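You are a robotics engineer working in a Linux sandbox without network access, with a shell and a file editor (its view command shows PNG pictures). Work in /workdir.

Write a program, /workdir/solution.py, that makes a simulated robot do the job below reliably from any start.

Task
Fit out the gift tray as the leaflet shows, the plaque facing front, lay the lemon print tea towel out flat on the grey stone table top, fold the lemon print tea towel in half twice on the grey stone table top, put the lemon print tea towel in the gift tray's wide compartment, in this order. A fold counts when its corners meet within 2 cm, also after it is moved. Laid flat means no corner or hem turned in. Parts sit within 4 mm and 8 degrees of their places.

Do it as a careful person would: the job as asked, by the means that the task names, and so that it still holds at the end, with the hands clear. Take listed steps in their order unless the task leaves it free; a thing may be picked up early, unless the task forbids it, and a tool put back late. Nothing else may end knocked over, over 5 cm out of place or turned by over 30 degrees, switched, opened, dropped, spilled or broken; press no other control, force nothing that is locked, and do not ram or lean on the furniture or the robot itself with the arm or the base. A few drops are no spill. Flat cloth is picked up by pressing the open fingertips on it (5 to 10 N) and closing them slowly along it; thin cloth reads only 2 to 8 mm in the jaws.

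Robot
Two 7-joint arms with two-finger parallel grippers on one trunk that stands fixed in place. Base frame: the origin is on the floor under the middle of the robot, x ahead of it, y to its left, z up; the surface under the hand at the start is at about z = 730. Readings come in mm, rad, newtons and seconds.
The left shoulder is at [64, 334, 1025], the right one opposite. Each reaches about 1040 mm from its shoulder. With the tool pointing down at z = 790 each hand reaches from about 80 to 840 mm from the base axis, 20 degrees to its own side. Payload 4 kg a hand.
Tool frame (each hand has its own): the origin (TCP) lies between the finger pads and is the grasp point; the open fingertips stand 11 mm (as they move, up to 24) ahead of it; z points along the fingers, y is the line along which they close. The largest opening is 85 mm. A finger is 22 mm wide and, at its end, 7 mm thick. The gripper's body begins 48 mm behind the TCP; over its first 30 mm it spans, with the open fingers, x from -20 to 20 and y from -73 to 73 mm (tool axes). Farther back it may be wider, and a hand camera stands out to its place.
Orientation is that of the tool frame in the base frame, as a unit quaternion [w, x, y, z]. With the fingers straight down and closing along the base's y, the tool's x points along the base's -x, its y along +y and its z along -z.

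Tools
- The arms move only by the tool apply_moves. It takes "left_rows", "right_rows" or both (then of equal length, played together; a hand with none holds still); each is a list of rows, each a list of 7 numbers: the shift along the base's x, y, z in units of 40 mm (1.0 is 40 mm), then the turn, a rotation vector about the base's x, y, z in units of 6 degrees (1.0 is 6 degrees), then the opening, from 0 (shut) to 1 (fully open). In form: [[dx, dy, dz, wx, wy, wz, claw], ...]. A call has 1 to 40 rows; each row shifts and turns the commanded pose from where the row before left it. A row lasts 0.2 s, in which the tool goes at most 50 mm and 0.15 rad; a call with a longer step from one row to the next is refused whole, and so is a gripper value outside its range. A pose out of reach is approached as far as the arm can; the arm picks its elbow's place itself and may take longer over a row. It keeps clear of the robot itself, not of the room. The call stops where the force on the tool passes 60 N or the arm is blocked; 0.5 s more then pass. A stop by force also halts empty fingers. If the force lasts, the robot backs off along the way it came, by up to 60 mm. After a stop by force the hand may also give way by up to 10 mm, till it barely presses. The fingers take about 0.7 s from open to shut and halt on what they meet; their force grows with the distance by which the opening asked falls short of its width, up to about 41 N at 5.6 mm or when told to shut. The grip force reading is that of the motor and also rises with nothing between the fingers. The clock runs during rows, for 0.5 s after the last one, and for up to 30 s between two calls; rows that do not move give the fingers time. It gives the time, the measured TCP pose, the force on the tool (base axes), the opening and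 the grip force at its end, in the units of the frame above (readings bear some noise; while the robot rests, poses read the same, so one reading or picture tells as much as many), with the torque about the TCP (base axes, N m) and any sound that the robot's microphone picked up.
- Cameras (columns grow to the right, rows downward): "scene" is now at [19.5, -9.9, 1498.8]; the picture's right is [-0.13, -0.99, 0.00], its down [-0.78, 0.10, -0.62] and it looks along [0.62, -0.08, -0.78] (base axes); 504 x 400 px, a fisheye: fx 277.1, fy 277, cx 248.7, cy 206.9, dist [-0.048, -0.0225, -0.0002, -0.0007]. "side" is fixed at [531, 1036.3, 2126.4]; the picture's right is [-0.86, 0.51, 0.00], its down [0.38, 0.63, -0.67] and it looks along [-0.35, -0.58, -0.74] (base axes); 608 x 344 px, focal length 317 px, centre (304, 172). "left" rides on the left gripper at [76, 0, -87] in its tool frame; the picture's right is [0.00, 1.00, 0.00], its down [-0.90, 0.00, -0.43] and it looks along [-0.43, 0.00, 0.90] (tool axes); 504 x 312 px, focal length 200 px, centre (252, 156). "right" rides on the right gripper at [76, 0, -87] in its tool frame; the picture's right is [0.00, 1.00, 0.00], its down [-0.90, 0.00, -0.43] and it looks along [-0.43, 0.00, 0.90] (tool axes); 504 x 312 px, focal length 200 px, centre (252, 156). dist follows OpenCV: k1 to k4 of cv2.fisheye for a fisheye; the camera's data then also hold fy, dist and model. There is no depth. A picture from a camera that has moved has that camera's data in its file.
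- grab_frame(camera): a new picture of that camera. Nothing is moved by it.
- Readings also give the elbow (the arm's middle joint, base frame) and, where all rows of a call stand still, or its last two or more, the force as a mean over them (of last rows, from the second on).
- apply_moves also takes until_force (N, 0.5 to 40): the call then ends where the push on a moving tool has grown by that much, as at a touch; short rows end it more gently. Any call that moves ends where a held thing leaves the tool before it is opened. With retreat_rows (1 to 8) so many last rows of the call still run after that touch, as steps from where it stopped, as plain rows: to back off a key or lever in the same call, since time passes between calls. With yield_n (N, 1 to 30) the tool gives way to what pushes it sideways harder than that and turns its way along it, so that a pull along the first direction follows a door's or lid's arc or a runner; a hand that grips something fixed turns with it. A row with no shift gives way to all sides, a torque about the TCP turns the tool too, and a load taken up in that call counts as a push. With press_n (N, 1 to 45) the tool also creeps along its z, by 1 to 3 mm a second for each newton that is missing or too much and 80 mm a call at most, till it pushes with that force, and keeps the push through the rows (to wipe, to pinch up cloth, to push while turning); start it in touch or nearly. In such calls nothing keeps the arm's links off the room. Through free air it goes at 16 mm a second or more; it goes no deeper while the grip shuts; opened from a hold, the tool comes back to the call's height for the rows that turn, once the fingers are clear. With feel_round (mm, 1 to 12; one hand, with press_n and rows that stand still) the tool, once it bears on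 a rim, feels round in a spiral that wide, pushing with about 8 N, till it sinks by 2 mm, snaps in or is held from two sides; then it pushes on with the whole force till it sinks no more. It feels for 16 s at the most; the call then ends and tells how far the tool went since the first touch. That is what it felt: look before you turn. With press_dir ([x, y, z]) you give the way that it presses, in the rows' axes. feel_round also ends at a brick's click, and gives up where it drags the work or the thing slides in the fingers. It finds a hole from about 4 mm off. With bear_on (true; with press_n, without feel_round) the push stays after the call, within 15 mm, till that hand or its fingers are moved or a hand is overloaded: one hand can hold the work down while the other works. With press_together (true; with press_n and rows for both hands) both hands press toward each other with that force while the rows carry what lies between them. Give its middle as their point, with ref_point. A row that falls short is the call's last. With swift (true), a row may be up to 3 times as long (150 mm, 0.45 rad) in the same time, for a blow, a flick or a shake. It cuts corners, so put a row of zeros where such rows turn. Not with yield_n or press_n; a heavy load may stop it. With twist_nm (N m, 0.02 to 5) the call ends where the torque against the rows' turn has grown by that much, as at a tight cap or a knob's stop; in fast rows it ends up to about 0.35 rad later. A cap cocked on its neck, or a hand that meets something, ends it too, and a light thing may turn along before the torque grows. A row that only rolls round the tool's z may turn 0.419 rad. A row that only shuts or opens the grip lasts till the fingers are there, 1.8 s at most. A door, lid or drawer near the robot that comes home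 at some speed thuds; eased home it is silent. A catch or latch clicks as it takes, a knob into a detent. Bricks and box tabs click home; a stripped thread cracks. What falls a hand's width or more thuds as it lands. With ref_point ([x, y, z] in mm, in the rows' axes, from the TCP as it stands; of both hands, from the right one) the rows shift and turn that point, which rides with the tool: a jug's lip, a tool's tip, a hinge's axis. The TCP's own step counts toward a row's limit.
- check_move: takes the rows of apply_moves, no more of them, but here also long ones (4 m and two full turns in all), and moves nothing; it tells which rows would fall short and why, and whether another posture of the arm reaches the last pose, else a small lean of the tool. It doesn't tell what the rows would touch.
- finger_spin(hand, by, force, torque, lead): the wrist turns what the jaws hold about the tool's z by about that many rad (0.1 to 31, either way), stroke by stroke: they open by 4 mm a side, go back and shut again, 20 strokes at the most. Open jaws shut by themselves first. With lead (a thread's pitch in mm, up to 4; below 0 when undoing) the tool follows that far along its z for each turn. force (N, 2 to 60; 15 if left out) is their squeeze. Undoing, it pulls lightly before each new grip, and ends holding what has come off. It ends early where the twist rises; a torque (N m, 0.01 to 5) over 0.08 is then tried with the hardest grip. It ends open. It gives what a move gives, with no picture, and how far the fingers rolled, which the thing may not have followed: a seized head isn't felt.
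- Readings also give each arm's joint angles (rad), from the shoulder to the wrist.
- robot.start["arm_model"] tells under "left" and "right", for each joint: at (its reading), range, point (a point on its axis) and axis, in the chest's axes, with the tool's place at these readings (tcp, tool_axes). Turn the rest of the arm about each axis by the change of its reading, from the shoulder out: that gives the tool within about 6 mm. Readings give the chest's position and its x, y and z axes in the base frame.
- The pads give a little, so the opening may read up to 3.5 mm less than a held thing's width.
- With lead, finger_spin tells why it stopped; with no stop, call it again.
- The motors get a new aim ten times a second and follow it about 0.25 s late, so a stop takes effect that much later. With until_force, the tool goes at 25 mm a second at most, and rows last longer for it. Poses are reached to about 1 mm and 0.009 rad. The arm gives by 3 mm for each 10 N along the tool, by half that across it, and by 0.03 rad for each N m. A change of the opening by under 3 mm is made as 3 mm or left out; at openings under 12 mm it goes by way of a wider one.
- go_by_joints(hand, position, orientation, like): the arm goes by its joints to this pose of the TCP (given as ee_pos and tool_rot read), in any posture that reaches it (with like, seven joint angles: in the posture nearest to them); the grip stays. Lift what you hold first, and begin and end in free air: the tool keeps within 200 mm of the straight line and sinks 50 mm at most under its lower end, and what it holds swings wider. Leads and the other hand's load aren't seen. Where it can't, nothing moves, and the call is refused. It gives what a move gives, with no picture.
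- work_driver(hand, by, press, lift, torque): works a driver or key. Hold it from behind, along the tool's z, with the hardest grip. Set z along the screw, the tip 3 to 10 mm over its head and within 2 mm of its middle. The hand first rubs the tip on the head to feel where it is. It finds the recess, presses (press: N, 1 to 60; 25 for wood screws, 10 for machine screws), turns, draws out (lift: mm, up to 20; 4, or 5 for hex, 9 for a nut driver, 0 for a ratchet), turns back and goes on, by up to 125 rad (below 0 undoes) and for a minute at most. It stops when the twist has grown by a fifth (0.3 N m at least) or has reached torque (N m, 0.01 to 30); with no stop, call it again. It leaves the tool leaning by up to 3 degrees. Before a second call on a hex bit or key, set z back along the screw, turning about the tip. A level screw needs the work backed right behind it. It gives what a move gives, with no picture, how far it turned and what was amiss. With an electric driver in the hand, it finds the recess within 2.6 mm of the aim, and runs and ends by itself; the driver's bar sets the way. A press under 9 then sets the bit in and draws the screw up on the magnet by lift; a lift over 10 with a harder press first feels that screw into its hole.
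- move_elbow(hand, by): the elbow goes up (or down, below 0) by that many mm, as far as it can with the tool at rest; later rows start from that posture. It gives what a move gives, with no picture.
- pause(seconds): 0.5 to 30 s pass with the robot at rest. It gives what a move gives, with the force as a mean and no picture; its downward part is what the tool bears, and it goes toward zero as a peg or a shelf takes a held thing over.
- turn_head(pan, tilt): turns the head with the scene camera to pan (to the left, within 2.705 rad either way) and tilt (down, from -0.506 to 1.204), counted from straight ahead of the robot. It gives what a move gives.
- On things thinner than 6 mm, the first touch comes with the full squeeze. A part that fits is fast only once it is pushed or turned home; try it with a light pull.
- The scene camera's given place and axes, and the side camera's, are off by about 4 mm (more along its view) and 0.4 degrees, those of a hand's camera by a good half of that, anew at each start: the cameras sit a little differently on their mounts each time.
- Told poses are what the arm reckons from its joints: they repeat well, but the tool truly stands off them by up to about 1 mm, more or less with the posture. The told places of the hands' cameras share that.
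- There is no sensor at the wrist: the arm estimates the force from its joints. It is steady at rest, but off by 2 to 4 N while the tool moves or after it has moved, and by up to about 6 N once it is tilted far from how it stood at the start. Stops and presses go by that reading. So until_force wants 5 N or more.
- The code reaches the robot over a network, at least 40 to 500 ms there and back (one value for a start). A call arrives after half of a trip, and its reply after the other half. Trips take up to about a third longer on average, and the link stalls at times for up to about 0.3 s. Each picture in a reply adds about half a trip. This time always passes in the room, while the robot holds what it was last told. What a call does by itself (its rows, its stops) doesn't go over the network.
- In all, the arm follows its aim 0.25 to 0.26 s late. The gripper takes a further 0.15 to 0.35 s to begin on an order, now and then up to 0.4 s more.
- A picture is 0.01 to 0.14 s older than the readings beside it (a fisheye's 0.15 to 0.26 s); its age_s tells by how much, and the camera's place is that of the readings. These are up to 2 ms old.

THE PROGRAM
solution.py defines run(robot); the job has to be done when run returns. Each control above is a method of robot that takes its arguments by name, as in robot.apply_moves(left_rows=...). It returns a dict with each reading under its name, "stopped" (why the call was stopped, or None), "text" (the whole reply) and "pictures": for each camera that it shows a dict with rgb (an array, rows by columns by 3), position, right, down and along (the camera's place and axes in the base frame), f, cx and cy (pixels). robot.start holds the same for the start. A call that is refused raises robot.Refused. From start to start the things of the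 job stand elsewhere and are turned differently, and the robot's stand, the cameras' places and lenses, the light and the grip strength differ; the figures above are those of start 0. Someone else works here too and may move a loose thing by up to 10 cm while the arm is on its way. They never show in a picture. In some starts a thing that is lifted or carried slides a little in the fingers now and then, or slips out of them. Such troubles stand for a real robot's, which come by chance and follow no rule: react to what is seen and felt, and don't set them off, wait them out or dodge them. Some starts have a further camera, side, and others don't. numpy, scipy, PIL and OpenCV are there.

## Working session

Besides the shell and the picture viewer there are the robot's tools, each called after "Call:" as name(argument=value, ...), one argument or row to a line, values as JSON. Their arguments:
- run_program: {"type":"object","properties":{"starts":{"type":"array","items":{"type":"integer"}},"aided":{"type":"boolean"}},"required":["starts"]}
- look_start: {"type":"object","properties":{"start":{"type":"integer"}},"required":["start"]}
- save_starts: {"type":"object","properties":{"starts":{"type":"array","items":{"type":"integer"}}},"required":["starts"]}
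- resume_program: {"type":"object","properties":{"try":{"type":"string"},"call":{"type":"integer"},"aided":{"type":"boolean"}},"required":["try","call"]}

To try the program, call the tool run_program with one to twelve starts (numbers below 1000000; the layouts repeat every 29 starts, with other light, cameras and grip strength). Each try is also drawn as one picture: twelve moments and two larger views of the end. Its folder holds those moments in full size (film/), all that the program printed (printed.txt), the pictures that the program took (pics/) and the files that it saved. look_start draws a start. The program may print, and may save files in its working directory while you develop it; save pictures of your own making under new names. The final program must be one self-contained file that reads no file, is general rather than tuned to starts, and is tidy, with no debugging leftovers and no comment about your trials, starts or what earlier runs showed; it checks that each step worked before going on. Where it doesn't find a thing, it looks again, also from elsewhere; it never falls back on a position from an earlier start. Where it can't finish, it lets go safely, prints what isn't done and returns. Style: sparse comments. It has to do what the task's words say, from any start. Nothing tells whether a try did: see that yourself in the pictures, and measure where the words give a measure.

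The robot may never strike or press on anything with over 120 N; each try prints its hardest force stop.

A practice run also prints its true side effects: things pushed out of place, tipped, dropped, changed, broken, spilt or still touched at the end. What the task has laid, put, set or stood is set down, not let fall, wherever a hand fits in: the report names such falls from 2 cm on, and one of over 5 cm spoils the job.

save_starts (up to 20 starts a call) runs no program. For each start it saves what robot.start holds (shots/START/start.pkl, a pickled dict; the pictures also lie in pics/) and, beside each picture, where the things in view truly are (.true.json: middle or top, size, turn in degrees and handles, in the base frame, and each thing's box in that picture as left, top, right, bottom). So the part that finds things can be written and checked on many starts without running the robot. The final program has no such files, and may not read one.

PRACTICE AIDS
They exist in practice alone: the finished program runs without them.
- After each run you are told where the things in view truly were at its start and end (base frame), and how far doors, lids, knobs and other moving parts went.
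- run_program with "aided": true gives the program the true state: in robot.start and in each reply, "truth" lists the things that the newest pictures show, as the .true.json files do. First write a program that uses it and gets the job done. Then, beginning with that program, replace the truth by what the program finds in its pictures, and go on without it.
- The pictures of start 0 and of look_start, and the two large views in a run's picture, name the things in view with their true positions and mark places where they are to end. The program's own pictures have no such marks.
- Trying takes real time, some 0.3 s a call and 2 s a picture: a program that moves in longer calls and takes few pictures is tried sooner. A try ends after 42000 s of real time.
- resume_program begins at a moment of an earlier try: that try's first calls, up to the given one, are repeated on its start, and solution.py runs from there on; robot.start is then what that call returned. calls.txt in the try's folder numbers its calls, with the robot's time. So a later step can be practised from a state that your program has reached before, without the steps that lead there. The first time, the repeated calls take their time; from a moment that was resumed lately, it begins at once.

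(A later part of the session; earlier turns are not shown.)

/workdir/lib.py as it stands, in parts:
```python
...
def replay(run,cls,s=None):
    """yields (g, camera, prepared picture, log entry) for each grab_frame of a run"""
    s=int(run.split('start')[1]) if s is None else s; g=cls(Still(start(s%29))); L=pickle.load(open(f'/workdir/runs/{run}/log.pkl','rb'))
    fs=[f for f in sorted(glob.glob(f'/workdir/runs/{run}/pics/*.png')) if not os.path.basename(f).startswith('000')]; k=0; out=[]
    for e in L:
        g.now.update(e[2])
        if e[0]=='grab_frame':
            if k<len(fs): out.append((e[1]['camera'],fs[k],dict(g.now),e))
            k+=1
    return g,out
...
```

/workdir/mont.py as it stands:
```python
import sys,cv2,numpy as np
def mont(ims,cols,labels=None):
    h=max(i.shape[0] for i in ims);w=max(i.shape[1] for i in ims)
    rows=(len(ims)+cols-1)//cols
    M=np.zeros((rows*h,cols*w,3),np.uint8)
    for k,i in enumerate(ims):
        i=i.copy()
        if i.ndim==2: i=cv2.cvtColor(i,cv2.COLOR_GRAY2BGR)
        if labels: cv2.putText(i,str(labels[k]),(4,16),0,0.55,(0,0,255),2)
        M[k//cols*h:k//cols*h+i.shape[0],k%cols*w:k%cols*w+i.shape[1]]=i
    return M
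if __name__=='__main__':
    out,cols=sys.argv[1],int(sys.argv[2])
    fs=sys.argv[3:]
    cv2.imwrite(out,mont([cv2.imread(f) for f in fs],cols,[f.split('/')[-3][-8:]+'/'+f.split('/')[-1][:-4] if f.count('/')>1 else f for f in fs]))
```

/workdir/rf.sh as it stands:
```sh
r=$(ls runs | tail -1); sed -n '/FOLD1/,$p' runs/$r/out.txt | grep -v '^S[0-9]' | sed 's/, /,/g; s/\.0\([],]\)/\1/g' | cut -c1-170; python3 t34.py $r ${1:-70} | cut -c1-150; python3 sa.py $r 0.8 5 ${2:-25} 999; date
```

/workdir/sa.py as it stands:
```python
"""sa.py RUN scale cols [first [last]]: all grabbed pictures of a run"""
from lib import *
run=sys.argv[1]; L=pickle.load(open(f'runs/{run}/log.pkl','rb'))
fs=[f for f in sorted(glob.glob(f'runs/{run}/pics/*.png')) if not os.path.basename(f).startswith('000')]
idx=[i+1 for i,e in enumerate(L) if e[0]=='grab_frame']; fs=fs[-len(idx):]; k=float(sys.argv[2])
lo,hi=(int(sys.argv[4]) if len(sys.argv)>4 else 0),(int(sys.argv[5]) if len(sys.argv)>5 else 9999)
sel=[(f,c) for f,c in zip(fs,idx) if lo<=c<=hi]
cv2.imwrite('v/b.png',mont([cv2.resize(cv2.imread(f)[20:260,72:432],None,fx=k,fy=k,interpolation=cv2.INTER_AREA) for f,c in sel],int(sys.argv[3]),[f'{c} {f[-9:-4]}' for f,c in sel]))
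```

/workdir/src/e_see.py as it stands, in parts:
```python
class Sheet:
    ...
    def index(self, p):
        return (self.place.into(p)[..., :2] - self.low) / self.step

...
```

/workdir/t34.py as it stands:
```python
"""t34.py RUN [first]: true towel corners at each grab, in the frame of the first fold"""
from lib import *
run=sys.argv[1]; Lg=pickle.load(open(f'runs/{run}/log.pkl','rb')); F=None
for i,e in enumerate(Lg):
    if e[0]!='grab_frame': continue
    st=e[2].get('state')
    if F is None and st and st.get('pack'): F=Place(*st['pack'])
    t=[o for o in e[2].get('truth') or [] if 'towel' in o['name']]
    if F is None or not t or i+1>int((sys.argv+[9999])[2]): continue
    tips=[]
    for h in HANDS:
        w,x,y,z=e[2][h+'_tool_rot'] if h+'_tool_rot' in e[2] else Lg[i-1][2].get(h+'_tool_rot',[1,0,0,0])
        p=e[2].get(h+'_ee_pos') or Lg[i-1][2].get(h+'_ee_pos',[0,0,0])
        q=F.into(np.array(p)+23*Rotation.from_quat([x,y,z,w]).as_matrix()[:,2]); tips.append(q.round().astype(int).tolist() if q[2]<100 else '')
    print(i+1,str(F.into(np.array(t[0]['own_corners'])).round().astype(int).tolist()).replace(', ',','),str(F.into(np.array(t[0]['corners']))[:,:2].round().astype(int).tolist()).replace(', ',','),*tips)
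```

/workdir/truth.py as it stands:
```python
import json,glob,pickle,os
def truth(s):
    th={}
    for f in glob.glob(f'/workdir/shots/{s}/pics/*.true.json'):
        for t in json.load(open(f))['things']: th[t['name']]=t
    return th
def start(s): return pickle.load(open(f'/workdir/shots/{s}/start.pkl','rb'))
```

Call:
resume_program(
  try="022_start66",
  call=276,
  aided=true,
)

```text
start 66: the program ran to its end; ended at 832 s after 132 calls; force stops 0; side effects: none; picture: runs/049_start66/film.png
truly, at the start (base frame, mm): wooden gift tray middle [508.0, -489.0, 748.0], turned -85.0 degrees; tray divider middle [437.0, 225.0, 761.0], turned -87.0 degrees; blue gift cup middle [381.0, 287.0, 764.0], turned -87.0 degrees; yellow gift cup middle [433.0, 340.0, 764.0], turned -87.0 degrees; green gift cup middle [362.0, 355.0, 764.0], turned -169.0 degrees; citrus candle middle [491.0, 320.0, 764.0], turned -92.0 degrees; gift plaque middle [554.0, 319.0, 768.0], turned -87.0 degrees; lemon print tea towel middle [445.0, -79.0, 749.0], its own corners [[531.0, -48.0, 731.0], [384.0, 27.0, 731.0], [411.0, -221.0, 731.0], [568.0, -87.0, 736.0]], 30% lying open; grey stone table top top [663.0, -63.0, 730.0], turned 92.0 degrees; gift tray's wide compartment top [504.0, -444.0, 736.0], turned -85.0 degrees; cup board middle [433.0, 285.0, 740.0], turned -87.0 degrees
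truly, at the end (base frame, mm): wooden gift tray middle [488.0, -296.0, 748.0], turned -83.0 degrees; tray divider middle [493.0, -351.0, 759.0], turned -83.0 degrees; yellow gift cup middle [460.0, -402.0, 764.0], turned -168.0 degrees; green gift cup middle [518.0, -395.0, 764.0], turned 15.0 degrees; citrus candle middle [575.0, -387.0, 765.0], turned 136.0 degrees; gift plaque middle [615.0, -382.0, 768.0], turned -83.0 degrees; lemon print tea towel middle [473.0, -172.0, 751.0], its own corners [[363.0, -137.0, 750.0], [356.0, -157.0, 789.0], [363.0, -146.0, 739.0], [363.0, -139.0, 747.0]], 19% lying open; grey stone table top top [663.0, -63.0, 730.0], turned 92.0 degrees; gift tray's wide compartment top [482.0, -251.0, 736.0], turned -83.0 degrees
```

```bash
cd /workdir && ./rf.sh 1 72
```

```text
FOLD1 True [227,320,228,317] 0.99 [6,6,312,314,315,317]  14.0 c=33
   edge c=39 [5,5,312,313,314,316] 3.2/13 46.0/0
   carried c=41 [4,5,312,313,315,316] 2.8/11 46.0/0
   traced c=48 [5,20,305,308,309,312] 29.6/0 2.4/42
   edge c=56 [4,20,305,307,309,310] 6.0/15 2.4/42
   carried c=62 [5,19,38,40,42,44] 5.6/42 2.4/42
   opened c=64 [5,18,35,37,37,39] 26.0/0 25.6/0
   held [36,23] s [21,191] 219 slid [[-8,-9],[59,-7]]
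FOLD2 True [232,161,233,162] 0.98 [5,5,6,16,18,20] [[-78,-108,4],[-62,-120,8],[-73,-107,1],[-74,-111,3]] 30.0 c=72
   slid tray seen [0.7,0,-0.1] 214 4 F 4 
FOLD2 True [232,161,233,162] 0.98 [5,5,6,16,18,20]  30.0 c=89
   edge c=97 [5,5,6,32,33,37] 7.6/31 6.0/21
   carried c=100 [4,7,10,45,45,48] 4.4/42 2.4/41
   opened c=102 [2,8,9,45,46,49] 27.2/0 26.4/0
TRAY False [2,7,9,45,45,48] [[-179,-107,16],[-158,-119,54],[-173,-108,9],[-177,-107,15]] 54.0 moved [74.7,-14.5,-7.6] c=110
   slid tray seen [2,-0.5,0.1] 68 9 F 8 
FOLD2 True [232,161,233,162] 0.98 [4,11,14,44,46,52]  59.0 c=131
en(*a,**k); s.n+=1; s.last=c; s.im=show_cloth(c,cor(s)); s.save()
  File "solution.py",line 1813,in cloth_seen
    raise Trouble("the towel is not found")
<run_path>.Trouble: the towel is not found

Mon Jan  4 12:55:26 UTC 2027
```

View /workdir/v/b.png

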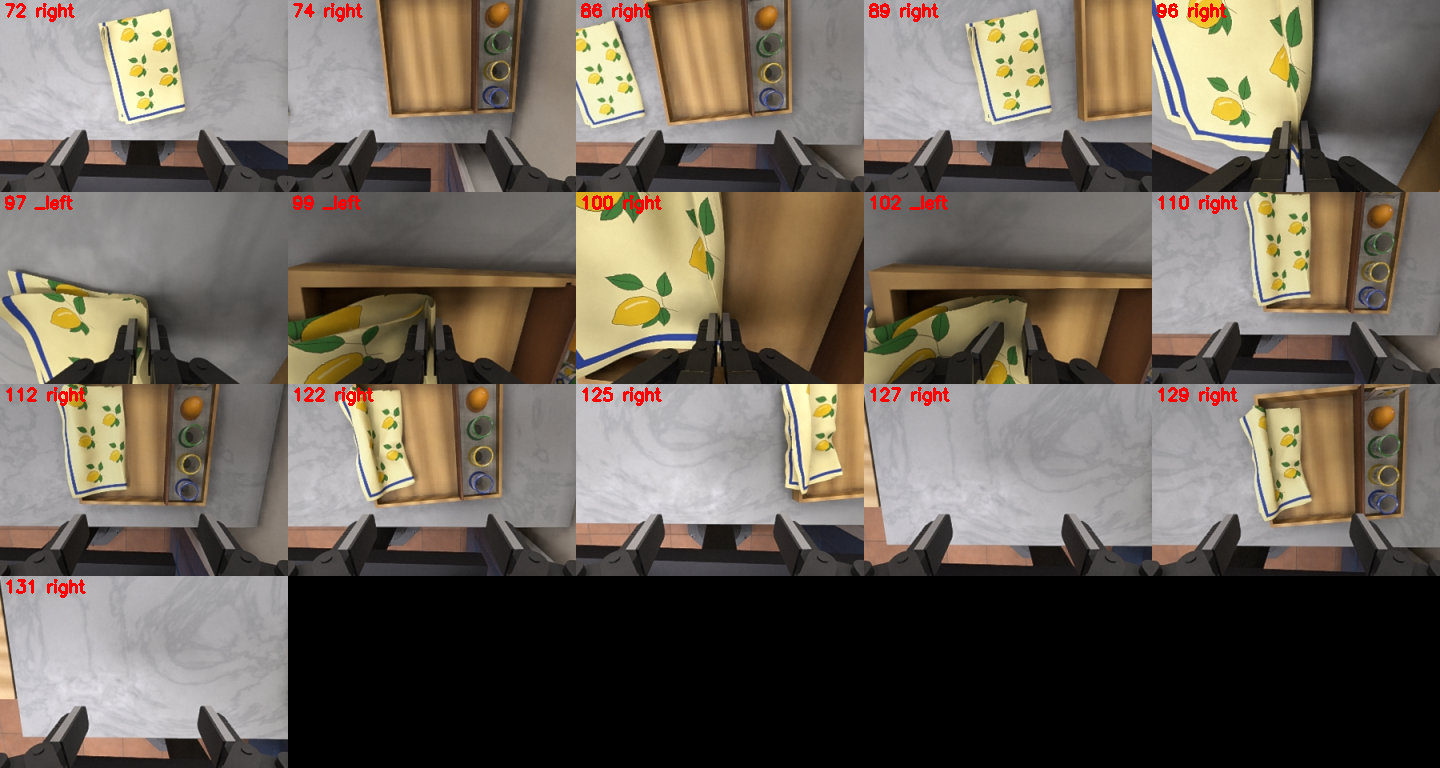

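```bash
cd /workdir && grep -H '^FOLD2\|^TRAY \[\|held c=\|drawn' runs/02[4-9]*/out.txt runs/03[0-9]*/out.txt | sed 's/runs.//; s/_start/_/; s/.out.txt//; s/, /,/g; s/\.0\([],]\)/\1/g' | cut -c1-130 | head -30; python3 t34.py 049_start66 50 | cut -c1-150; python3 - <<'E'
from lib import *
ims=[]
for run,c in (('049',48),('048',53),('047',51),('046',46)):
    r=f'runs/{run}_start66'; L=pickle.load(open(r+'/log.pkl','rb'))
    fs=[f for f in sorted(glob.glob(r+'/pics/*.png')) if not os.path.basename(f).startswith('000')]
    idx=[i+1 for i,e in enumerate(L) if e[0]=='grab_frame']; fs=fs[-len(idx):]; k=idx.index(c)
    ims.append(np.vstack([cv2.resize(cv2.imread(fs[k])[40:240,172:332],None,fx=2,fy=2,interpolation=cv2.INTER_CUBIC),cv2.resize(cv2.imread(fs[k+1])[120:200,320:427],(320,240),interpolation=cv2.INTER_CUBIC)]))
cv2.imwrite('v/b.png',np.hstack(ims))
E
```

```text
026_66:FOLD2 [228. 268.] [59,111,138,142,183,197] [[134,8,0],[291,9,0],[303,226,0],[165,268,0]]
033_66:held c=11 t=644 r=131 [[372,86,2],[369,86,1],[100,104,1],[106,104,5]] 0.43 5.6 4.0
033_66:FOLD2 [173. 252.]
033_66:held c=43 t=715 r=409 [[85,-8,1],[65,1,5],[55,23,1],[74,14,10]] 0.29 0.0 2.8
035_128:   drawn left 0.0/29 right 0.0/29
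035_128:   drawn left 0.0/33 right 0.0/24
035_128:   drawn left 0.0/30 right 0.0/32
035_128:   drawn left 0.0/33 right 0.0/29
035_128:   drawn right 2.7/8
035_128:   drawn left 2.7/21 right 2.7/8
035_128:   drawn left 4.4/41 right 2.7/8
035_128:   held c=407 [13,21,238,251,254,267] 4.4 2.7
035_128:FOLD2 [183. 237.] [150,220,183,209] [11,16,22,30,43,52]
035_128:   held c=440 [11,12,14,39,42,52] 2.7 2.4
035_128:TRAY [24,38,128,149,163,183] [[34,-118,7],[-41,49,7],[-12,24,7],[38,-94,7]]
035_129:   drawn left 0.0/20 right 0.0/23
035_129:   drawn left 2.9/7
035_129:   drawn left 2.9/7 right 3.1/29
035_129:   drawn left 2.9/7 right 3.1/6
035_129:   drawn left 2.3/7 right 3.6/4
035_129:   held c=326 [4,14,243,244,256,257] 2.3 3.6
035_129:FOLD2 [170. 240.] [158,216,142,233] [9,12,13,22,27,32]
035_129:   held c=362 [8,9,12,22,26,33] 8.1 5.2
035_130:   drawn left 0.0/34 right 0.0/34
035_130:   drawn left 0.0/33 right 0.0/34
035_130:   drawn left 0.0/22 right 0.0/32
035_130:   drawn left 4.1/43
035_130:   drawn left 4.1/43 right 5.5/30
035_130:   held c=371 [4,5,257,258,262,263] 4.1 5.5
035_130:FOLD2 [167. 237.] [159,234,158,225] [4,4,4,18,20,22]
33 [[-125,-156,2],[-120,-158,1],[-119,156,1],[-123,159,4]] [[-123,159],[-125,-156],[94,-156],[99,156]]  
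39 [[-118,-162,2],[-114,-164,1],[-116,150,1],[-120,152,4]] [[-120,152],[-118,-162],[68,-154],[104,151]] [67, -138, 4] [13, -179, 53]
41 [[-120,-161,2],[-116,-162,1],[-116,151,1],[-119,154,4]] [[-119,154],[-120,-161],[50,-147],[104,151]] [53, -120, 53] [13, -179, 53]
48 [[-116,-156,29],[-130,-153,15],[-116,152,1],[-119,155,4]] [[-119,155],[-130,-153],[85,-158],[103,150]] [67, -132, 56] [-102, -135, 11]
```

View /workdir/v/b.png

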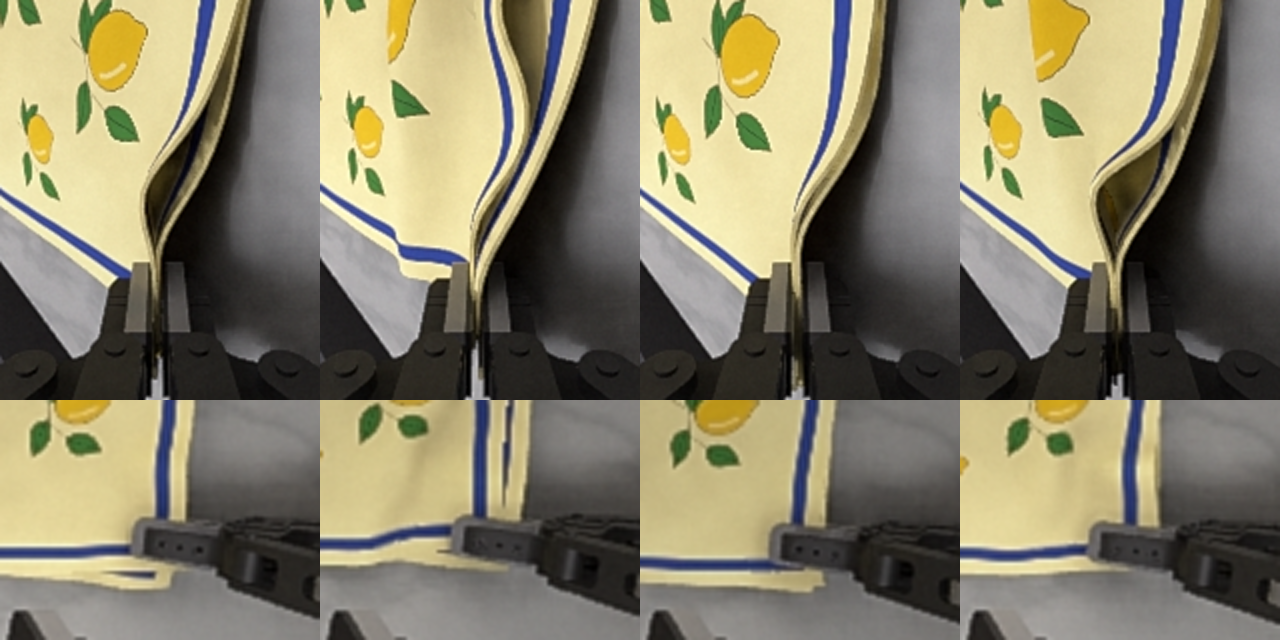

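```bash
cd /workdir && wc -l src/*.py && cat src/v_fold.py
```

```text
   161 src/a_rig.py
    35 src/b_cam.py
   160 src/c_arm.py
   152 src/d_motion.py
   139 src/e_see.py
    94 src/f_fit.py
   219 src/g_scene.py
   236 src/h_parts.py
   252 src/i_fitter.py
    86 src/s_slide.py
   192 src/t_cloth.py
   336 src/u_towel.py
   214 src/v_fold.py
    15 src/z_run.py
  2291 total


SLANT, BITE, CUFF, CREEP = 50.0, 24.0, 41.0, 10.0
TWO_LAYERS = 2.2
HALVED, QUARTERED = (223, 316), (230, 157)
ARC = ((0.9, 0.18), (0.55, 0.56), (0.15, 0.83), (-0.2, 0.8), (-0.55, 0.58), (-0.8, 0.3), (-0.94, 0.12), (-1, 0))


def leaning(toward, degrees):
    """The lean of a hand whose body tips this way."""
    return np.radians(degrees) * left_of(toward)


class Flap:
    """The half of the once folded towel that is turned over: its hem runs from the folded edge to the open corner."""

    def __init__(self, hem, goal):
        self.hem, self.goal, self.length = hem, goal, norm(hem[1] - hem[0])
        self.along = unit(hem[1] - hem[0])
        self.out = left_of(self.along) * np.sign(left_of(self.along) @ (hem[0] - goal[0]))
        self.yaw = heading(self.out) + 90

    def lifted(self, s, height, lean):
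        """A stop for the hand that holds the folded edge."""
        return self.hem[0] - (BITE + height / 4) * self.out + s * self.along + height * UP, self.yaw + 90, leaning(-self.out, lean)

    def astride(self, s, opening, spin=0.0, depth=BITE, height=1.5):
        """A slanted pose with one fingertip on the table under the hem."""
        R = joined(self.yaw, leaning(self.out, SLANT))
        R = turn(R[:, 2], spin * np.sign(R[:, 0] @ self.along)) @ R
        up = R[:, 1] * np.sign(R[2, 1])
        nose = self.hem[0] + s * self.along - depth * self.out + (7 * up[2] + 11 * abs(R[2, 0]) + height) * UP
        return nose + opening / 2 * up - tip_ahead(opening) * R[:, 2], R, opening / JAW

    def across(self, tip):
        """The points of the hem and of the opposite side that lie abreast of a fingertip."""
        share = (tip - self.hem[0]) @ self.along / self.length
        return [ends[0] + share * (ends[1] - ends[0]) for ends in (self.hem, self.goal)]

    def over(self, h, tip, arc, shift=0.0):
        """Stops on the arc that takes a point of the flap to its mirror image."""
        a, b = self.across(tip)
        radius, leans = (tip - (a + b) / 2) @ unit(a - b), (-30, 0, SLANT) if h == "right" else (-45, 0, 0)
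        return [((a + b) / 2 + radius * x * unit(a - b) + (radius * z + 13) * UP + shift, self.yaw,
                 leaning(self.out, np.interp(x, (-0.8, 0.2, 0.95), leans))) for x, z in arc]


class Folder(Spreader):
    """Folds the spread towel twice."""

    pack = None

    def folding_places(self, behind):
        """Places for the first fold, those first where the second is easiest."""
        def strain(place):
            flap = Flap(*(place.out([[LONG / 4, y, 0], [-LONG / 4, y, 0]]) for y in (-SHORT / 2, SHORT / 2)))
            threading = max(self.cost("right", *flap.astride(*stop)[:2], stop[1]) for stop in ((44, 46, 40, -25), (200, 34)))
            turning = self.way_cost({h: flap.over(h, flap.lifted(s, 0, 0)[0], ARC[::7]) for h, s in zip(HANDS, (22, 200))})
            return turning + threading + self.pinch_cost("left", *flap.lifted(14, 0, 0)[:2])[0]
        places = [Place([x, y, self.floor()], 13) for x in (420, 440, 460) for y in (-35, -10, -60, 15, -80, -100)]
        return sorted((place for place in places if self.has_room(place, behind, LONG / 2 + 60, SHORT - 30)), key=strain)[:4]

    def first_fold(self, cloth):
        """Lifted along its middle line, the halves hang evenly and are laid down together."""
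        a, b, c, d = cloth.quad()
        ends = max(((a + d) / 2, (b + c) / 2), ((a + b) / 2, (c + d) / 2), key=lambda line: -norm(line[0] - line[1]))
        pair, start, hang = cloth.across(*ends, INSET), -LONG / 4 - 80, (LONG - PINCH) / 2
        path = drape(start, hang - LONG / 4, hang)
        lift = self.best_lift([pair, pair[::-1]], [(place, path) for place in self.folding_places(-start)])[1]
        if lift is None:
            raise Trouble("the hands do not reach the towel together")
        self.pinch_both(lift, (PINCH, 58, 66))
        self.carry(lift.rise(), 24)
        self.carry(lift.onward(), 24)
        self.let_go(HANDS, 26)
        self.pack = lift.place

    def edge_pinch(self, edges, out, yaw, cuff, rolls=(3.1, 3.1)):
        """One finger holds the cloth down while the other, rolled down onto the table, pushes its edge in till all layers rise."""
        def pose(h, gap):
            return self.holding(h, edges[h] + (gap / 2 - cuff) * out, yaw, leaning(out, np.interp(-gap, (-cuff, -12), rolls)), True)
        self.stand_on({h: pose(h, cuff + 7) for h in edges}, cuff + 7)
        claws = closing(cuff + 7)
        poses = {h: [pose(h, max(claw * JAW, 6)) for claw in np.r_[claws[0], claws]] for h in edges}
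        self.play({h: [(at(p, self.aim[h][0][2]), R, claw) for (p, R), claw in zip(poses[h], claws)] for h in edges}, press_n=8, press_dir=DOWN)

    def open_toward(self, way):
        """Opens both hands so that only the fingers on this side move."""
        self.play({h: [(p + t * R[:, 1] * np.sign(R[:, 1] @ way), R, 26 / JAW) for t in (0.1, 7, 10)] for h, (p, R) in self.aim.items()})

    def trace(self, flap):
        """The left hand lifts the folded edge; the right takes both hems between its fingers there and slides to the open corner."""
        lifted = lambda *stop: self.holding("left", *flap.lifted(*stop))
        self.travel("right", *flap.astride(70, 46, 40, -30, 30)[:2], self.floor() + 130, 46)
        self.edge_pinch({"left": flap.lifted(0, 0, 0)[0]}, -flap.along, flap.yaw + 90, 36)
        self.carry({"left": [flap.lifted(34, 25, 5), flap.lifted(43, 60, 22)]}, 15)
        self.move({"right": [flap.astride(44, 46, 40, depth) for depth in (-25, BITE + 9)]}, step=12)
        self.move({"right": [flap.astride(70, 42, 25, BITE + 7), flap.astride(104, 34, 0, BITE + 2)],
                   "left": [lifted(34, 42, 15), lifted(30, 12, 0)]}, step=8)
        self.go("right", *flap.astride(flap.length - 26, 34), step=10)
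        gaps = [34, 34, 28, 22, 16, 11, 0, 0, 0]
        self.play({"right": [(*flap.astride(flap.length - 26, max(a, 3))[:2], b / JAW) for a, b in zip(gaps, gaps[1:])]})
        self.let_go(["left"], 30, 50)

    def turn_over(self, flap):
        """Just before they come down, the hands see how far the lower half has slid."""
        tips = {h: self.tip(h) for h in HANDS}
        self.carry({h: flap.over(h, tips[h], ARC[:-2]) for h in HANDS}, 20)
        nooks = self.cloth_in([self.frame(h) for h in HANDS]).tips
        slid = {h: min((nook.tip - corner for nook in nooks if norm(nook.tip - corner) < 32), key=norm, default=0)
                for h, corner in zip(HANDS, flap.goal)}
        self.carry({h: flap.over(h, tips[h], ARC[-2:], slid[h] + CREEP * flap.out + 4 * flap.along) for h in HANDS}, 15)
        self.open_toward(flap.out)
        self.move({h: [(p - x * flap.out + z * UP, R) for x, z in ((12, 4), (42, 7), (55, 50))] for h, (p, R) in self.aim.items()}, step=15)

    def folded(self, size, slack):
        cloth = self.view_bed(self.pack.origin, 380)
        if not cloth.is_oblong(size, slack):
            raise Trouble("the corners of the fold do not meet")
        return cloth

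    def take_corner(self, slack):
        """Gives the corners that the once folded towel had when the right hand got both its layers."""
        for attempt in range(3):
            a, b, c, d = self.folded(HALVED, slack + 6 * attempt).squared()
            flap = Flap(np.array([b, a]), np.array([c, d]))
            self.trace(flap)
            if self.width("right") > TWO_LAYERS:
                return a, b, c, d
            self.move({"right": [flap.astride(flap.length - 26, 26, 0, depth, z) for depth, z in ((BITE, 8), (-25, 8), (-25, 80))]}, step=8)
        raise Trouble("the fingers do not get both layers of the towel")

    def second_fold(self, slack):
        a, b, c, d = self.take_corner(slack)
        width = norm(a - d)
        cloth = self.cloth_seen("left", (a + b + 2 * (c + d)) / 6, 330, self.pack.yaw + np.array([0, 20]), False)
        _, b, c, d = cloth.squared()
        a = cloth.rim(d + (width - 65) * unit(b - c), unit(c - d))
        flap = Flap(np.array([b, d + width * unit(a - d)]), np.array([c, d]))
        self.edge_pinch({"left": b + 22 * flap.along}, flap.out, flap.yaw, CUFF)
        self.turn_over(flap)
        self.pack = Place((c + d) / 2 + width / 4 * flap.out, heading(flap.out))

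    def fold(self):
        """A fold that is not neat is spread out again."""
        for slack in (13, 13, 14, 15, 17, 20):
            try:
                self.first_fold(self.spread())
                self.second_fold(slack)
                return self.folded(QUARTERED, slack)
            except Lost:
                raise
            except Trouble:
                self.put_down()
        raise Trouble("the folds do not come out neat")


class Packer(Folder):
    """Draws the folded towel into the tray, for which the tray is slid up to it."""

    def __init__(self, robot):
        super().__init__(robot)
        self.homes = []

    def clear_bed(self):
        self.homes = [(self.shift_tray, self.tray), (self.shift_board, self.board)]
        self.shift_board(self.table.inner([625, self.table.into(self.board.origin)[1], 0], -90))

    def towing(self, tips, way):
        """Stops that draw the towel by its fold over the tray's rim; it never hangs, so its layers stay together."""
        middle = (tips["left"] + tips["right"]) / 2
        x, y, _ = self.tray.into(middle)
        swing = wrap(self.tray.yaw - heading(way))
        path = [(x + 10, 24, 0), (-185, 58, 0.7), (-140, 60, 1), (-90, 54, 1), (-25, 34, 1), (20, 16, 1)]
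        return {h: [(self.tray.out([ahead, (1 - t) * y, z]) + turn(UP, t * swing) @ (tips[h] - middle), heading(way) + 90 + t * swing, np.zeros(3))
                    for ahead, z, t in path] for h in HANDS}

    def tow(self, cloth):
        a, b, _, _ = cloth.squared()
        way, along = left_of(unit(a - b)), unit(b - a)
        edges = {"right": cloth.rim(a + 30 * along, -way), "left": cloth.rim(b - 30 * along, -way)}
        ways = self.towing({h: edge - 30 * way for h, edge in edges.items()}, way)
        if self.way_cost(ways) + sum(self.pinch_cost(h, edge - 14 * way, heading(along), 41)[0] for h, edge in edges.items()) == np.inf:
            raise Trouble("the hands do not reach the tray together")
        self.edge_pinch(edges, way, heading(along), 34, (7, 15))
        self.carry(ways, 14)
        self.open_toward(-self.tray.R[:, 0])
        self.let_go(HANDS, 26)

    def is_stowed(self):
        self.withdraw()
        self.wait("left")
        cloth = self.cloth_in([self.find_tray()], True)
        spots = self.tray.into(cloth.sheet.points[cloth.mask])[:, :2]
        return (abs(spots - (-46, 0)) < (103, 136)).all(1).mean() > 0.9

    def stow(self):
        for gap in (72, 85, 100):
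            self.shift_tray(Place(self.pack.out([SHORT / 4 + gap, 0, 0]), self.pack.yaw - 3).inner([150, 0, 0]))
            cloth = self.folded(QUARTERED, 30)
            self.pack = cloth.box()[0].inner([0, 0, 0], -90)
            try:
                self.tow(cloth)
            except Trouble:
                self.let_go(HANDS, 30)
            if self.is_stowed():
                return
        raise Trouble("the towel does not lie in the wide compartment")

    def tidy(self):
        for shift, home in self.homes:
            shift(home)
        for h in HANDS:
            self.park(h, 30)
```

```bash
cd /workdir && cat src/u_towel.py src/z_run.py
```

```text
PINCH = 50.0
RIDGE = 19.0


def closing(opening):
    """Claw values that shut slowly, and at the last in one step."""
    return np.minimum(np.r_[opening, np.linspace(opening, 11, int(opening / 4.5)), 0, 0, 0], opening) / JAW


def drape(start, end, hang):
    """(ahead, height, roll) for fingertips that draw what hangs under them over the table till it lies."""
    drag = end - start - hang
    return [(start, hang + 50, 0), (start + 5, hang + 22, 0), (start + 0.8 * drag + 8, hang - 22, 0),
            (end - 0.5 * hang, 0.48 * hang, 0), (end - 40, 32, 0), (end - 12, 14, 0), (end, 5, 0)]


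def sweep(end, flap):
    """The last of a drape with a flap ahead of the fingers: back while that comes down, then on again."""
    return [(end - 0.35 * flap, flap + 14, 0), (end - 0.9 * flap - 10, 0.62 * flap, 0), (end - 1.5 * flap - 12, 8, 0), (end, 7, 0)]


class Lift:
    """Both hands go up from their pinches, swing round, and follow a path (ahead, height, roll) in a frame."""

    def __init__(self, tips, yaws, swing, place, path):
        self.tips, self.yaws, self.swing, self.place, self.path = tips, yaws, swing, place, path
        self.top = place.out([path[0][0], 0, path[0][1]])
        self.middle = (tips["left"] + tips["right"]) / 2

    def stops(self, span, centres):
        arms = {h: tip - self.middle if span is None else unit(tip - self.middle) * span / 2 for h, tip in self.tips.items()}
        return {h: [(centre + turn(UP, turned) @ arms[h], self.yaws[h] + turned,
                     np.radians(roll) * direction(self.place.yaw + 90 + turned - self.swing)) for centre, turned, roll in centres]
                for h in HANDS}

    def rise(self, span=None, roll=0.0, shares=(0.05, 0.95, 1)):
        return self.stops(span, [(at(self.middle, self.middle[2] + t * (self.top - self.middle)[2]), 0, (1 - t) * roll) for t in shares])

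    def onward(self, span=None):
        way = at(self.top - self.middle, 0)
        shares = np.sin(np.linspace(0, np.pi / 2, int(max(norm(way) / 19, abs(self.swing) / 4.5, 3)))) ** 2
        centres = [(self.top - (1 - t) * way, t * self.swing, 0) for t in shares]
        centres += [(self.place.out([ahead, 0, height]), self.swing, roll) for ahead, height, roll in self.path[:1] * 7 + self.path]
        return self.stops(span, centres)


class Clother(Slider):
    """Pinches, carries and lays down cloth."""

    def front(self, u, shift=0.0, low=60.0, high=345.0, yaw=0.0):
        """A place on the table in front of the robot, as far as these bounds along the table allow."""
        return self.table.inner([u, np.clip(self.table.into([460, 0, 0])[1] + shift, low, high), 0], yaw)

    @property
    def bed(self):
        return self.front(230)

    def wait(self, h):
        """Holds a hand up beside the bed, over the table."""
        spot = self.bed.out([60, SIDE[h] * 340, 300])
        self.travel(h, *self.holding(h, spot, self.arm[h].azimuth(spot)), self.floor() + 200, JAW)

    def cloth_in(self, pics, anywhere=False):
        sheet = Sheet(self.table, (-40, -340), (620, 640), 1.5)
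        allowed = (self.room(sheet.points + 2 * UP) > 0) | (self.table.into(sheet.points)[..., 0] < 1) | anywhere
        return Cloth(sheet, *sheet.draw([unburnt(pic) for pic in pics], 3), allowed)

    def cloth_seen(self, h, target, distance, yaws, whole=True):
        """Looks at the towel from above; from further places too if the whole is wanted and some is not clear."""
        pics, cloth = [], None
        for attempt in range(4):
            pics.append(self.look(h, target, distance, yaws))
            try:
                cloth = self.cloth_in(pics)
            except Trouble:
                target = self.bed.out([0, 220 * (-1) ** attempt, 0])
                continue
            rim = near(cloth.mask, 4) & (cloth.depth < 6)
            hidden = rim & (~cloth.seen | (cloth.sheet.glare(cloth.colour) > 1.17) & (attempt == 0))
            if hidden.sum() < 25 or not whole:
                break
            target = self.bed.into(cloth.sheet.points[blobs(hidden)[0]].mean(0))
            target = self.bed.out(np.clip(target, [-110, -220, 0], [210, 160, 0]))
        if cloth is None:
            raise Trouble("the towel is not found")
        return cloth

    def view_bed(self, target=None, distance=440.0):
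        self.withdraw()
        self.wait("left")
        return self.cloth_seen("right", self.bed.origin if target is None else target, distance, self.bed.yaw + np.array([0, -15, 15]))

    def holding(self, h, tip, yaw, lean=(0, 0, 0), level=False):
        """The pose with the fingertips at a point; level keeps both tips equally high."""
        R = joined(yaw, lean)
        p, R = self.arm[h].eased(tip, R, TIP, R[:, 1] if level else None, 50 if level else 76)
        if not level and tip[2] < self.floor() + 12:
            even = self.holding(h, tip, yaw, R[:, 1] * (R[:, 1] @ lean), True)
            if self.arm[h].strain(*even) < 0.8 and even[1][2, 0] > -0.5:
                return even
        low = p[2] + TIP * R[2, 2] - 11 * abs(R[2, 0]) - 7 * abs(R[2, 1]) - self.floor()
        return p + max(0, -low) * UP, R

    def tip(self, h):
        p, R = self.aim[h]
        return p + TIP * R[:, 2]

    def yaw(self, h):
        return split(self.aim[h][1])[0]

    def pinch_cost(self, h, tip, yaw, opening=PINCH, lean=(0, 0, 0)):
        p, R = self.holding(h, at(tip, self.floor()), yaw, lean, True)
        if R[2, 0] < -0.5:
            return np.inf, (p, R)
        return self.cost(h, p, R, opening, room=15) + 3 * (1 + R[2, 2]), (p, R)

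    def aside(self, h, p, R):
        """A pose above this one and off to the hand's own side, clear of the other arm."""
        tip = at(p + TIP * R[:, 2], self.floor() + 110) + [0, 110 * SIDE[h], 0]
        return self.dodged(h, *self.holding(h, tip, split(R)[0]))

    def approach(self, poses, opening, gap=20.0):
        crowded = len(poses) == 2 and self.apart(poses) < 140 and max(norm(self.pos(h) - p) for h, (p, _) in poses.items()) > 70
        for h, (p, R) in poses.items():
            stop = self.aside(h, p, R) if crowded else (p + gap * UP, R)
            self.travel(h, *stop, self.floor() + 130 * (norm(self.pos(h) - p) > 70), opening)
        if crowded and self.move({h: [(p + z * UP, R) for z in (90, gap)] for h, (p, R) in poses.items()}):
            raise Trouble("the hands do not get to the towel together")

    def withdraw(self):
        if self.apart(self.aim) < 140:
            self.move({h: [self.aside(h, *self.aim[h])] for h in HANDS})

    def stand_on(self, poses, opening):
        self.approach(poses, opening, 28)
        for h, (p, _) in poses.items():
            self.touch(h, p - 14 * UP)

    def pinch(self, poses, opening):
        """Pinches the cloth under these poses; folds that spring out of the closing jaws do not matter."""
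        self.stand_on(poses, opening)
        for attempt in range(3):
            with suppress(Slipped):
                return self.play({h: [(at(p, self.aim[h][0][2]), R, claw) for claw in closing(opening)] for h, (p, R) in poses.items()},
                                 press_n=8, press_dir=DOWN)
            opening = min(map(self.width, poses))

    def let_go(self, hands, opening=PINCH, rise=90.0):
        self.grip(hands, opening, rows=2)
        self.move({h: [(self.aim[h][0] + z * UP, None) for z in (15, rise)] for h in hands}, step=25)

    def paired(self, stops):
        """Poses for both hands at their stops, leant apart as far as is needed to keep the arms clear of each other."""
        sideways = 3 * ramp(stops[0][0][2] - self.floor(), 50, 150)
        axis, options = left_of(unit(unit(stops[0][0] - stops[1][0]) + [0, sideways, 0])), []
        for angle in np.radians(range(0, 28, 3)):
            poses = {h: self.holding(h, tip, yaw, lean + SIDE[h] * angle * axis) for h, (tip, yaw, lean) in zip(HANDS, stops)}
            options.append((self.apart(poses), poses))
            if options[-1][0] > 38:
                break
        return max(options, key=lambda option: option[0])[1]

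    def posed(self, ways):
        if len(ways) == 1:
            return {h: [self.holding(h, *stop) for stop in way] for h, way in ways.items()}
        pairs = [self.paired(stops) for stops in zip(ways["left"], ways["right"])]
        return {h: [poses[h] for poses in pairs] for h in HANDS}

    def carry(self, ways, step=30.0, **options):
        """Moves fingertips that hold cloth through lists of (point, yaw, lean)."""
        stopped = self.move(self.posed(ways), step=step, **options)
        if min(self.width(h) for h in ways) < 0.4:
            raise Slipped("the towel slips out of the fingers")
        if stopped and not options:
            raise Trouble("the arms do not get through with the towel: " + stopped)
        return stopped

    def way_cost(self, ways):
        """Counts strain, lack of room, and how far the hands have to lean otherwise than wanted, most of all near the table."""
        poses, cost = self.posed(ways), 0
        for h in HANDS:
            for (p, R), (tip, yaw, lean) in zip(poses[h], ways[h]):
                off = (1 - R[:, 2] @ joined(yaw, lean)[:, 2]) * (12 if tip[2] < self.floor() + 60 else 2)
                cost = max(cost, self.cost(h, p, R, 10, room=15 - 11 * bool(lean.any())) + off)
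        gap = min(self.apart(dict(zip(HANDS, pair))) for pair in zip(*poses.values()))
        return cost + (np.inf if gap < 25 else max(0, 1 - gap / 60))

    def best_lift(self, pairs, lays, span=None):
        """The easiest way to lift by one of these pairs of points and to lay down by one of these (frame, path), with its cost.
        A pair's first point comes to lie on the frame's left."""
        lifts, best = [], (np.inf, None)
        for pair, hands in product(pairs, (HANDS, HANDS[::-1])):
            tips, ridge = dict(zip(hands, pair)), heading(pair[0] - pair[1])
            for sides in ((0, 180), (180, 180), (0, 0), (180, 0)):
                yaws = dict(zip(hands, ridge + np.array(sides)))
                costs, poses = zip(*(self.pinch_cost(h, tips[h], yaws[h]) for h in HANDS))
                for rank, (place, path) in enumerate(lays if self.apart(dict(zip(HANDS, poses))) > 20 else []):
                    lift = Lift(tips, yaws, wrap(place.yaw + 90 - ridge), place, path)
                    ways = {h: way[:1] + way[::-4] for h, way in lift.onward(span).items()}
                    twist = max(abs(wrap(yaw - self.arm[h].azimuth(p))) for h in HANDS for p, yaw, _ in ways[h])
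                    lifts.append((sum(costs) + rank / 20 + (twist / 140) ** 8 + abs(lift.swing) / 300, lift, ways))
        for cost, lift, ways in sorted(lifts, key=lambda option: option[0]):
            if cost < best[0]:
                best = min(best, (cost + self.way_cost(ways), lift), key=lambda option: option[0])
        return best

    def pinch_both(self, lift, openings, least=1.5):
        """Pinches with both hands, and anew with one that holds too little."""
        hands = HANDS[::-1]
        for opening in openings:
            self.pinch({h: self.pinch_cost(h, lift.tips[h], lift.yaws[h])[1] for h in hands}, opening)
            hands = [h for h in hands if self.width(h) < least]
            if not hands:
                return
            self.let_go(hands, opening, rise=28)
        raise Trouble("the fingers get no hold on the towel")

    def put_down(self):
        """Sets down whatever cloth a hand still holds."""
        for h in HANDS:
            self.aim[h] = self.pose(h)
        low = [h for h in HANDS if self.tip(h)[2] < self.floor() + 160 and self.room(at(self.tip(h), self.floor())) > 30]
        if low:
            self.move({h: [(self.pos(h) - max(self.tip(h)[2] - self.floor() - 25, 0) * UP, None)] for h in low}, step=25)
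            self.let_go(low)
        holding = [h for h in HANDS if 0.4 < self.width(h) < 20]
        if len(holding) == 1:
            self.wait(other(holding[0]))
        if holding:
            span = min(norm(self.tip("left") - self.tip("right")), 300) if len(holding) > 1 else 160
            spots = {h: self.bed.out([-30, SIDE[h] * span / 2, 30]) for h in holding}
            self.move(self.posed({h: [(at(spot, z), self.arm[h].azimuth(spot), np.zeros(3))
                                      for z in (max(self.tip(h)[2], spot[2] + 150), spot[2])] for h, spot in spots.items()}), step=30)
            self.let_go(holding)


class Spreader(Clother):
    """Spreads the towel: hung from a line near one end, as on a clothesline, it is drawn over the table and laid down."""

    def has_room(self, place, behind, length, width):
        """Whether a cloth lies on the table there, with nothing in its way from this far behind its middle."""
        lying = self.table.into(place.out(grid_of((-length / 2, length / 2), (-width / 2, width / 2), (0,))))
        swept = place.out(grid_of(np.linspace(-behind, length / 2, 9), np.linspace(-width / 2, width / 2, 7), (2,)))
        return lying[:, 0].min() > 15 and lying[:, 1].max() < TABLE_HALF - 20 and self.room(swept, ("tray", "board", "leaflet")).min() > 12

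    def lays(self, line):
        held = max(line.flap, 30)
        start, end = -line.length / 2 - 75, line.length / 2 - held
        path = drape(start, end, line.length - held - RIDGE)
        if line.flap:
            path = [stop for stop in path if stop[1] > line.flap + 10] + sweep(end, line.flap - RIDGE)
        yaws = (90, -90) if line.length == LONG else (0, 180)
        places = [self.front(240 if yaw == 0 else 205, shift, yaw=yaw) for shift in (0, 50, -50, 100) for yaw in yaws]
        return [(place, path) for place in places if self.has_room(place, -start, line.length, line.width)][:6]

    def next_lay(self, cloth):
        """The best line that both hands reach and the lift by it, if there is one."""
        best = (np.inf, None)
        for line in sorted([*cloth.hem_lines(), *cloth.tip_lines(PINCH)], key=lambda line: line.cost)[:8]:
            if line.cost + 0.5 < best[0]:
                pairs = [line.ends] if line.flap else [line.ends, line.ends[::-1]]
                cost, lift = self.best_lift(pairs, self.lays(line), line.width - 2 * INSET)
                best = min(best, (line.cost + cost / 2, (line, lift)), key=lambda option: option[0])
        return best[1]

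    def lay_anew(self, line, lift):
        self.pinch_both(lift, (PINCH, 58))
        self.carry(lift.rise(), 40)
        span, whole = norm(np.subtract(*line.ends)), line.width - 2 * INSET - 3
        if span < whole - 5:
            taut = self.carry(lift.rise(whole, shares=(1,)), 10, until_force=7)
            span = norm(self.tip("left") - self.tip("right")) - 5 * bool(taut)
        self.carry(lift.onward(span))
        self.let_go(HANDS)

    def smooth(self, slack, ends):
        """Draws a pleat out with the shut fingers of both hands, which slide on the cloth once it is taut."""
        pull, options = unit(ends[0] - ends[1]) * (slack / 2 + 7), []
        for hands, sides in product((HANDS, HANDS[::-1]), product((90, -90), repeat=2)):
            ways = {h: [(at(end + t * sense * pull, self.floor()), heading(pull) + side, np.zeros(3)) for t in (0, 1)]
                    for h, end, sense, side in zip(hands, ends, (1, -1), sides)}
            twist = sum(abs(wrap(way[0][1] - self.arm[h].azimuth(way[0][0]))) for h, way in ways.items())
            options.append((self.way_cost(ways) + twist / 400, ways))
        cost, ways = min(options, key=lambda option: option[0])
        if cost == np.inf:
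            raise Trouble("the hands do not reach the towel together")
        poses = self.posed(ways)
        self.stand_on({h: poses[h][0] for h in HANDS[::-1]}, 0)
        self.move({h: [self.aim[h], (self.aim[h][0] + b[0] - a[0], b[1])] for h, (a, b) in poses.items()}, step=6, press_n=6, press_dir=DOWN)
        self.move({h: [(self.aim[h][0] + 70 * UP, None)] for h in HANDS}, step=25)

    def loosen(self, cloth):
        """Hangs the towel from one hand and draws it out along the table."""
        options = []
        for nook, h, side in product(cloth.tips, HANDS, range(0, 360, 45)):
            yaw = heading(nook.inward) + side
            tip = cloth.room_for(nook.tip, direction(yaw + 90), PINCH)
            cost, pose = self.pinch_cost(h, tip, yaw)
            twist = wrap(yaw - self.arm[h].azimuth(tip))
            options.append((cost + norm(tip - nook.tip) / 30 + (twist / 90) ** 2 - 2 * nook.true, h, pose, tip, twist))
        cost, h, pose, tip, twist = min(options, key=lambda option: option[0])
        if cost == np.inf:
            raise Lost("the towel lies out of reach")
        self.park(other(h), 30)
        self.pinch({h: pose}, PINCH)
        place = self.front(190, yaw=90 * SIDE[h])
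        stops = [tip + z * UP for z in (20, 200, 400)] + [place.out([ahead, 0, z]) for ahead, z, _ in drape(-230, 230, 400)]
        self.carry({h: [(p, self.arm[h].azimuth(p) + twist, np.zeros(3)) for p in stops]}, 40)
        self.let_go([h])

    def spread(self, tries=28):
        best = idle = pulls = 0
        for attempt in range(tries):
            cloth = self.view_bed()
            if cloth.lies_flat(10 + 3 * pulls):
                return cloth
            try:
                if cloth.is_open() and pulls < 4 and cloth.gathers()[0] >= 10 + 3 * pulls:
                    pulls += 1
                    self.smooth(*cloth.gathers())
                    continue
                share, pulls = cloth.area / (LONG * SHORT), 0
                best, idle = (share, 0) if share > min(best + 0.05, 0.75) else (best, idle + 1)
                lay = idle < 2 + (len(cloth.corners) > 2) and self.next_lay(cloth)
                if lay:
                    self.lay_anew(*lay)
                else:
                    best = 0
                    self.loosen(cloth)
            except Lost:
                raise
            except Trouble:
                self.put_down()
        raise Lost("the towel does not come to lie flat")


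def run(robot):
    job = Packer(robot)
    steps = [("fit out the tray", job.fit_out), ("make room on the table", job.clear_bed), ("lay out and fold the towel", job.fold),
             ("put the towel in the tray", job.stow), ("slide the tray and the board back", job.tidy)]
    try:
        while steps:
            steps[0][1]()
            del steps[0]
    except (Trouble, robot.Refused) as trouble:
        print(f"Not done: {'; '.join(name for name, _ in steps)} ({trouble}).")
        for step in (job.put_down, job.tidy) if job.homes else (job.clear_hands,) if job.table else ():
            with suppress(Trouble, robot.Refused):
                step()
```

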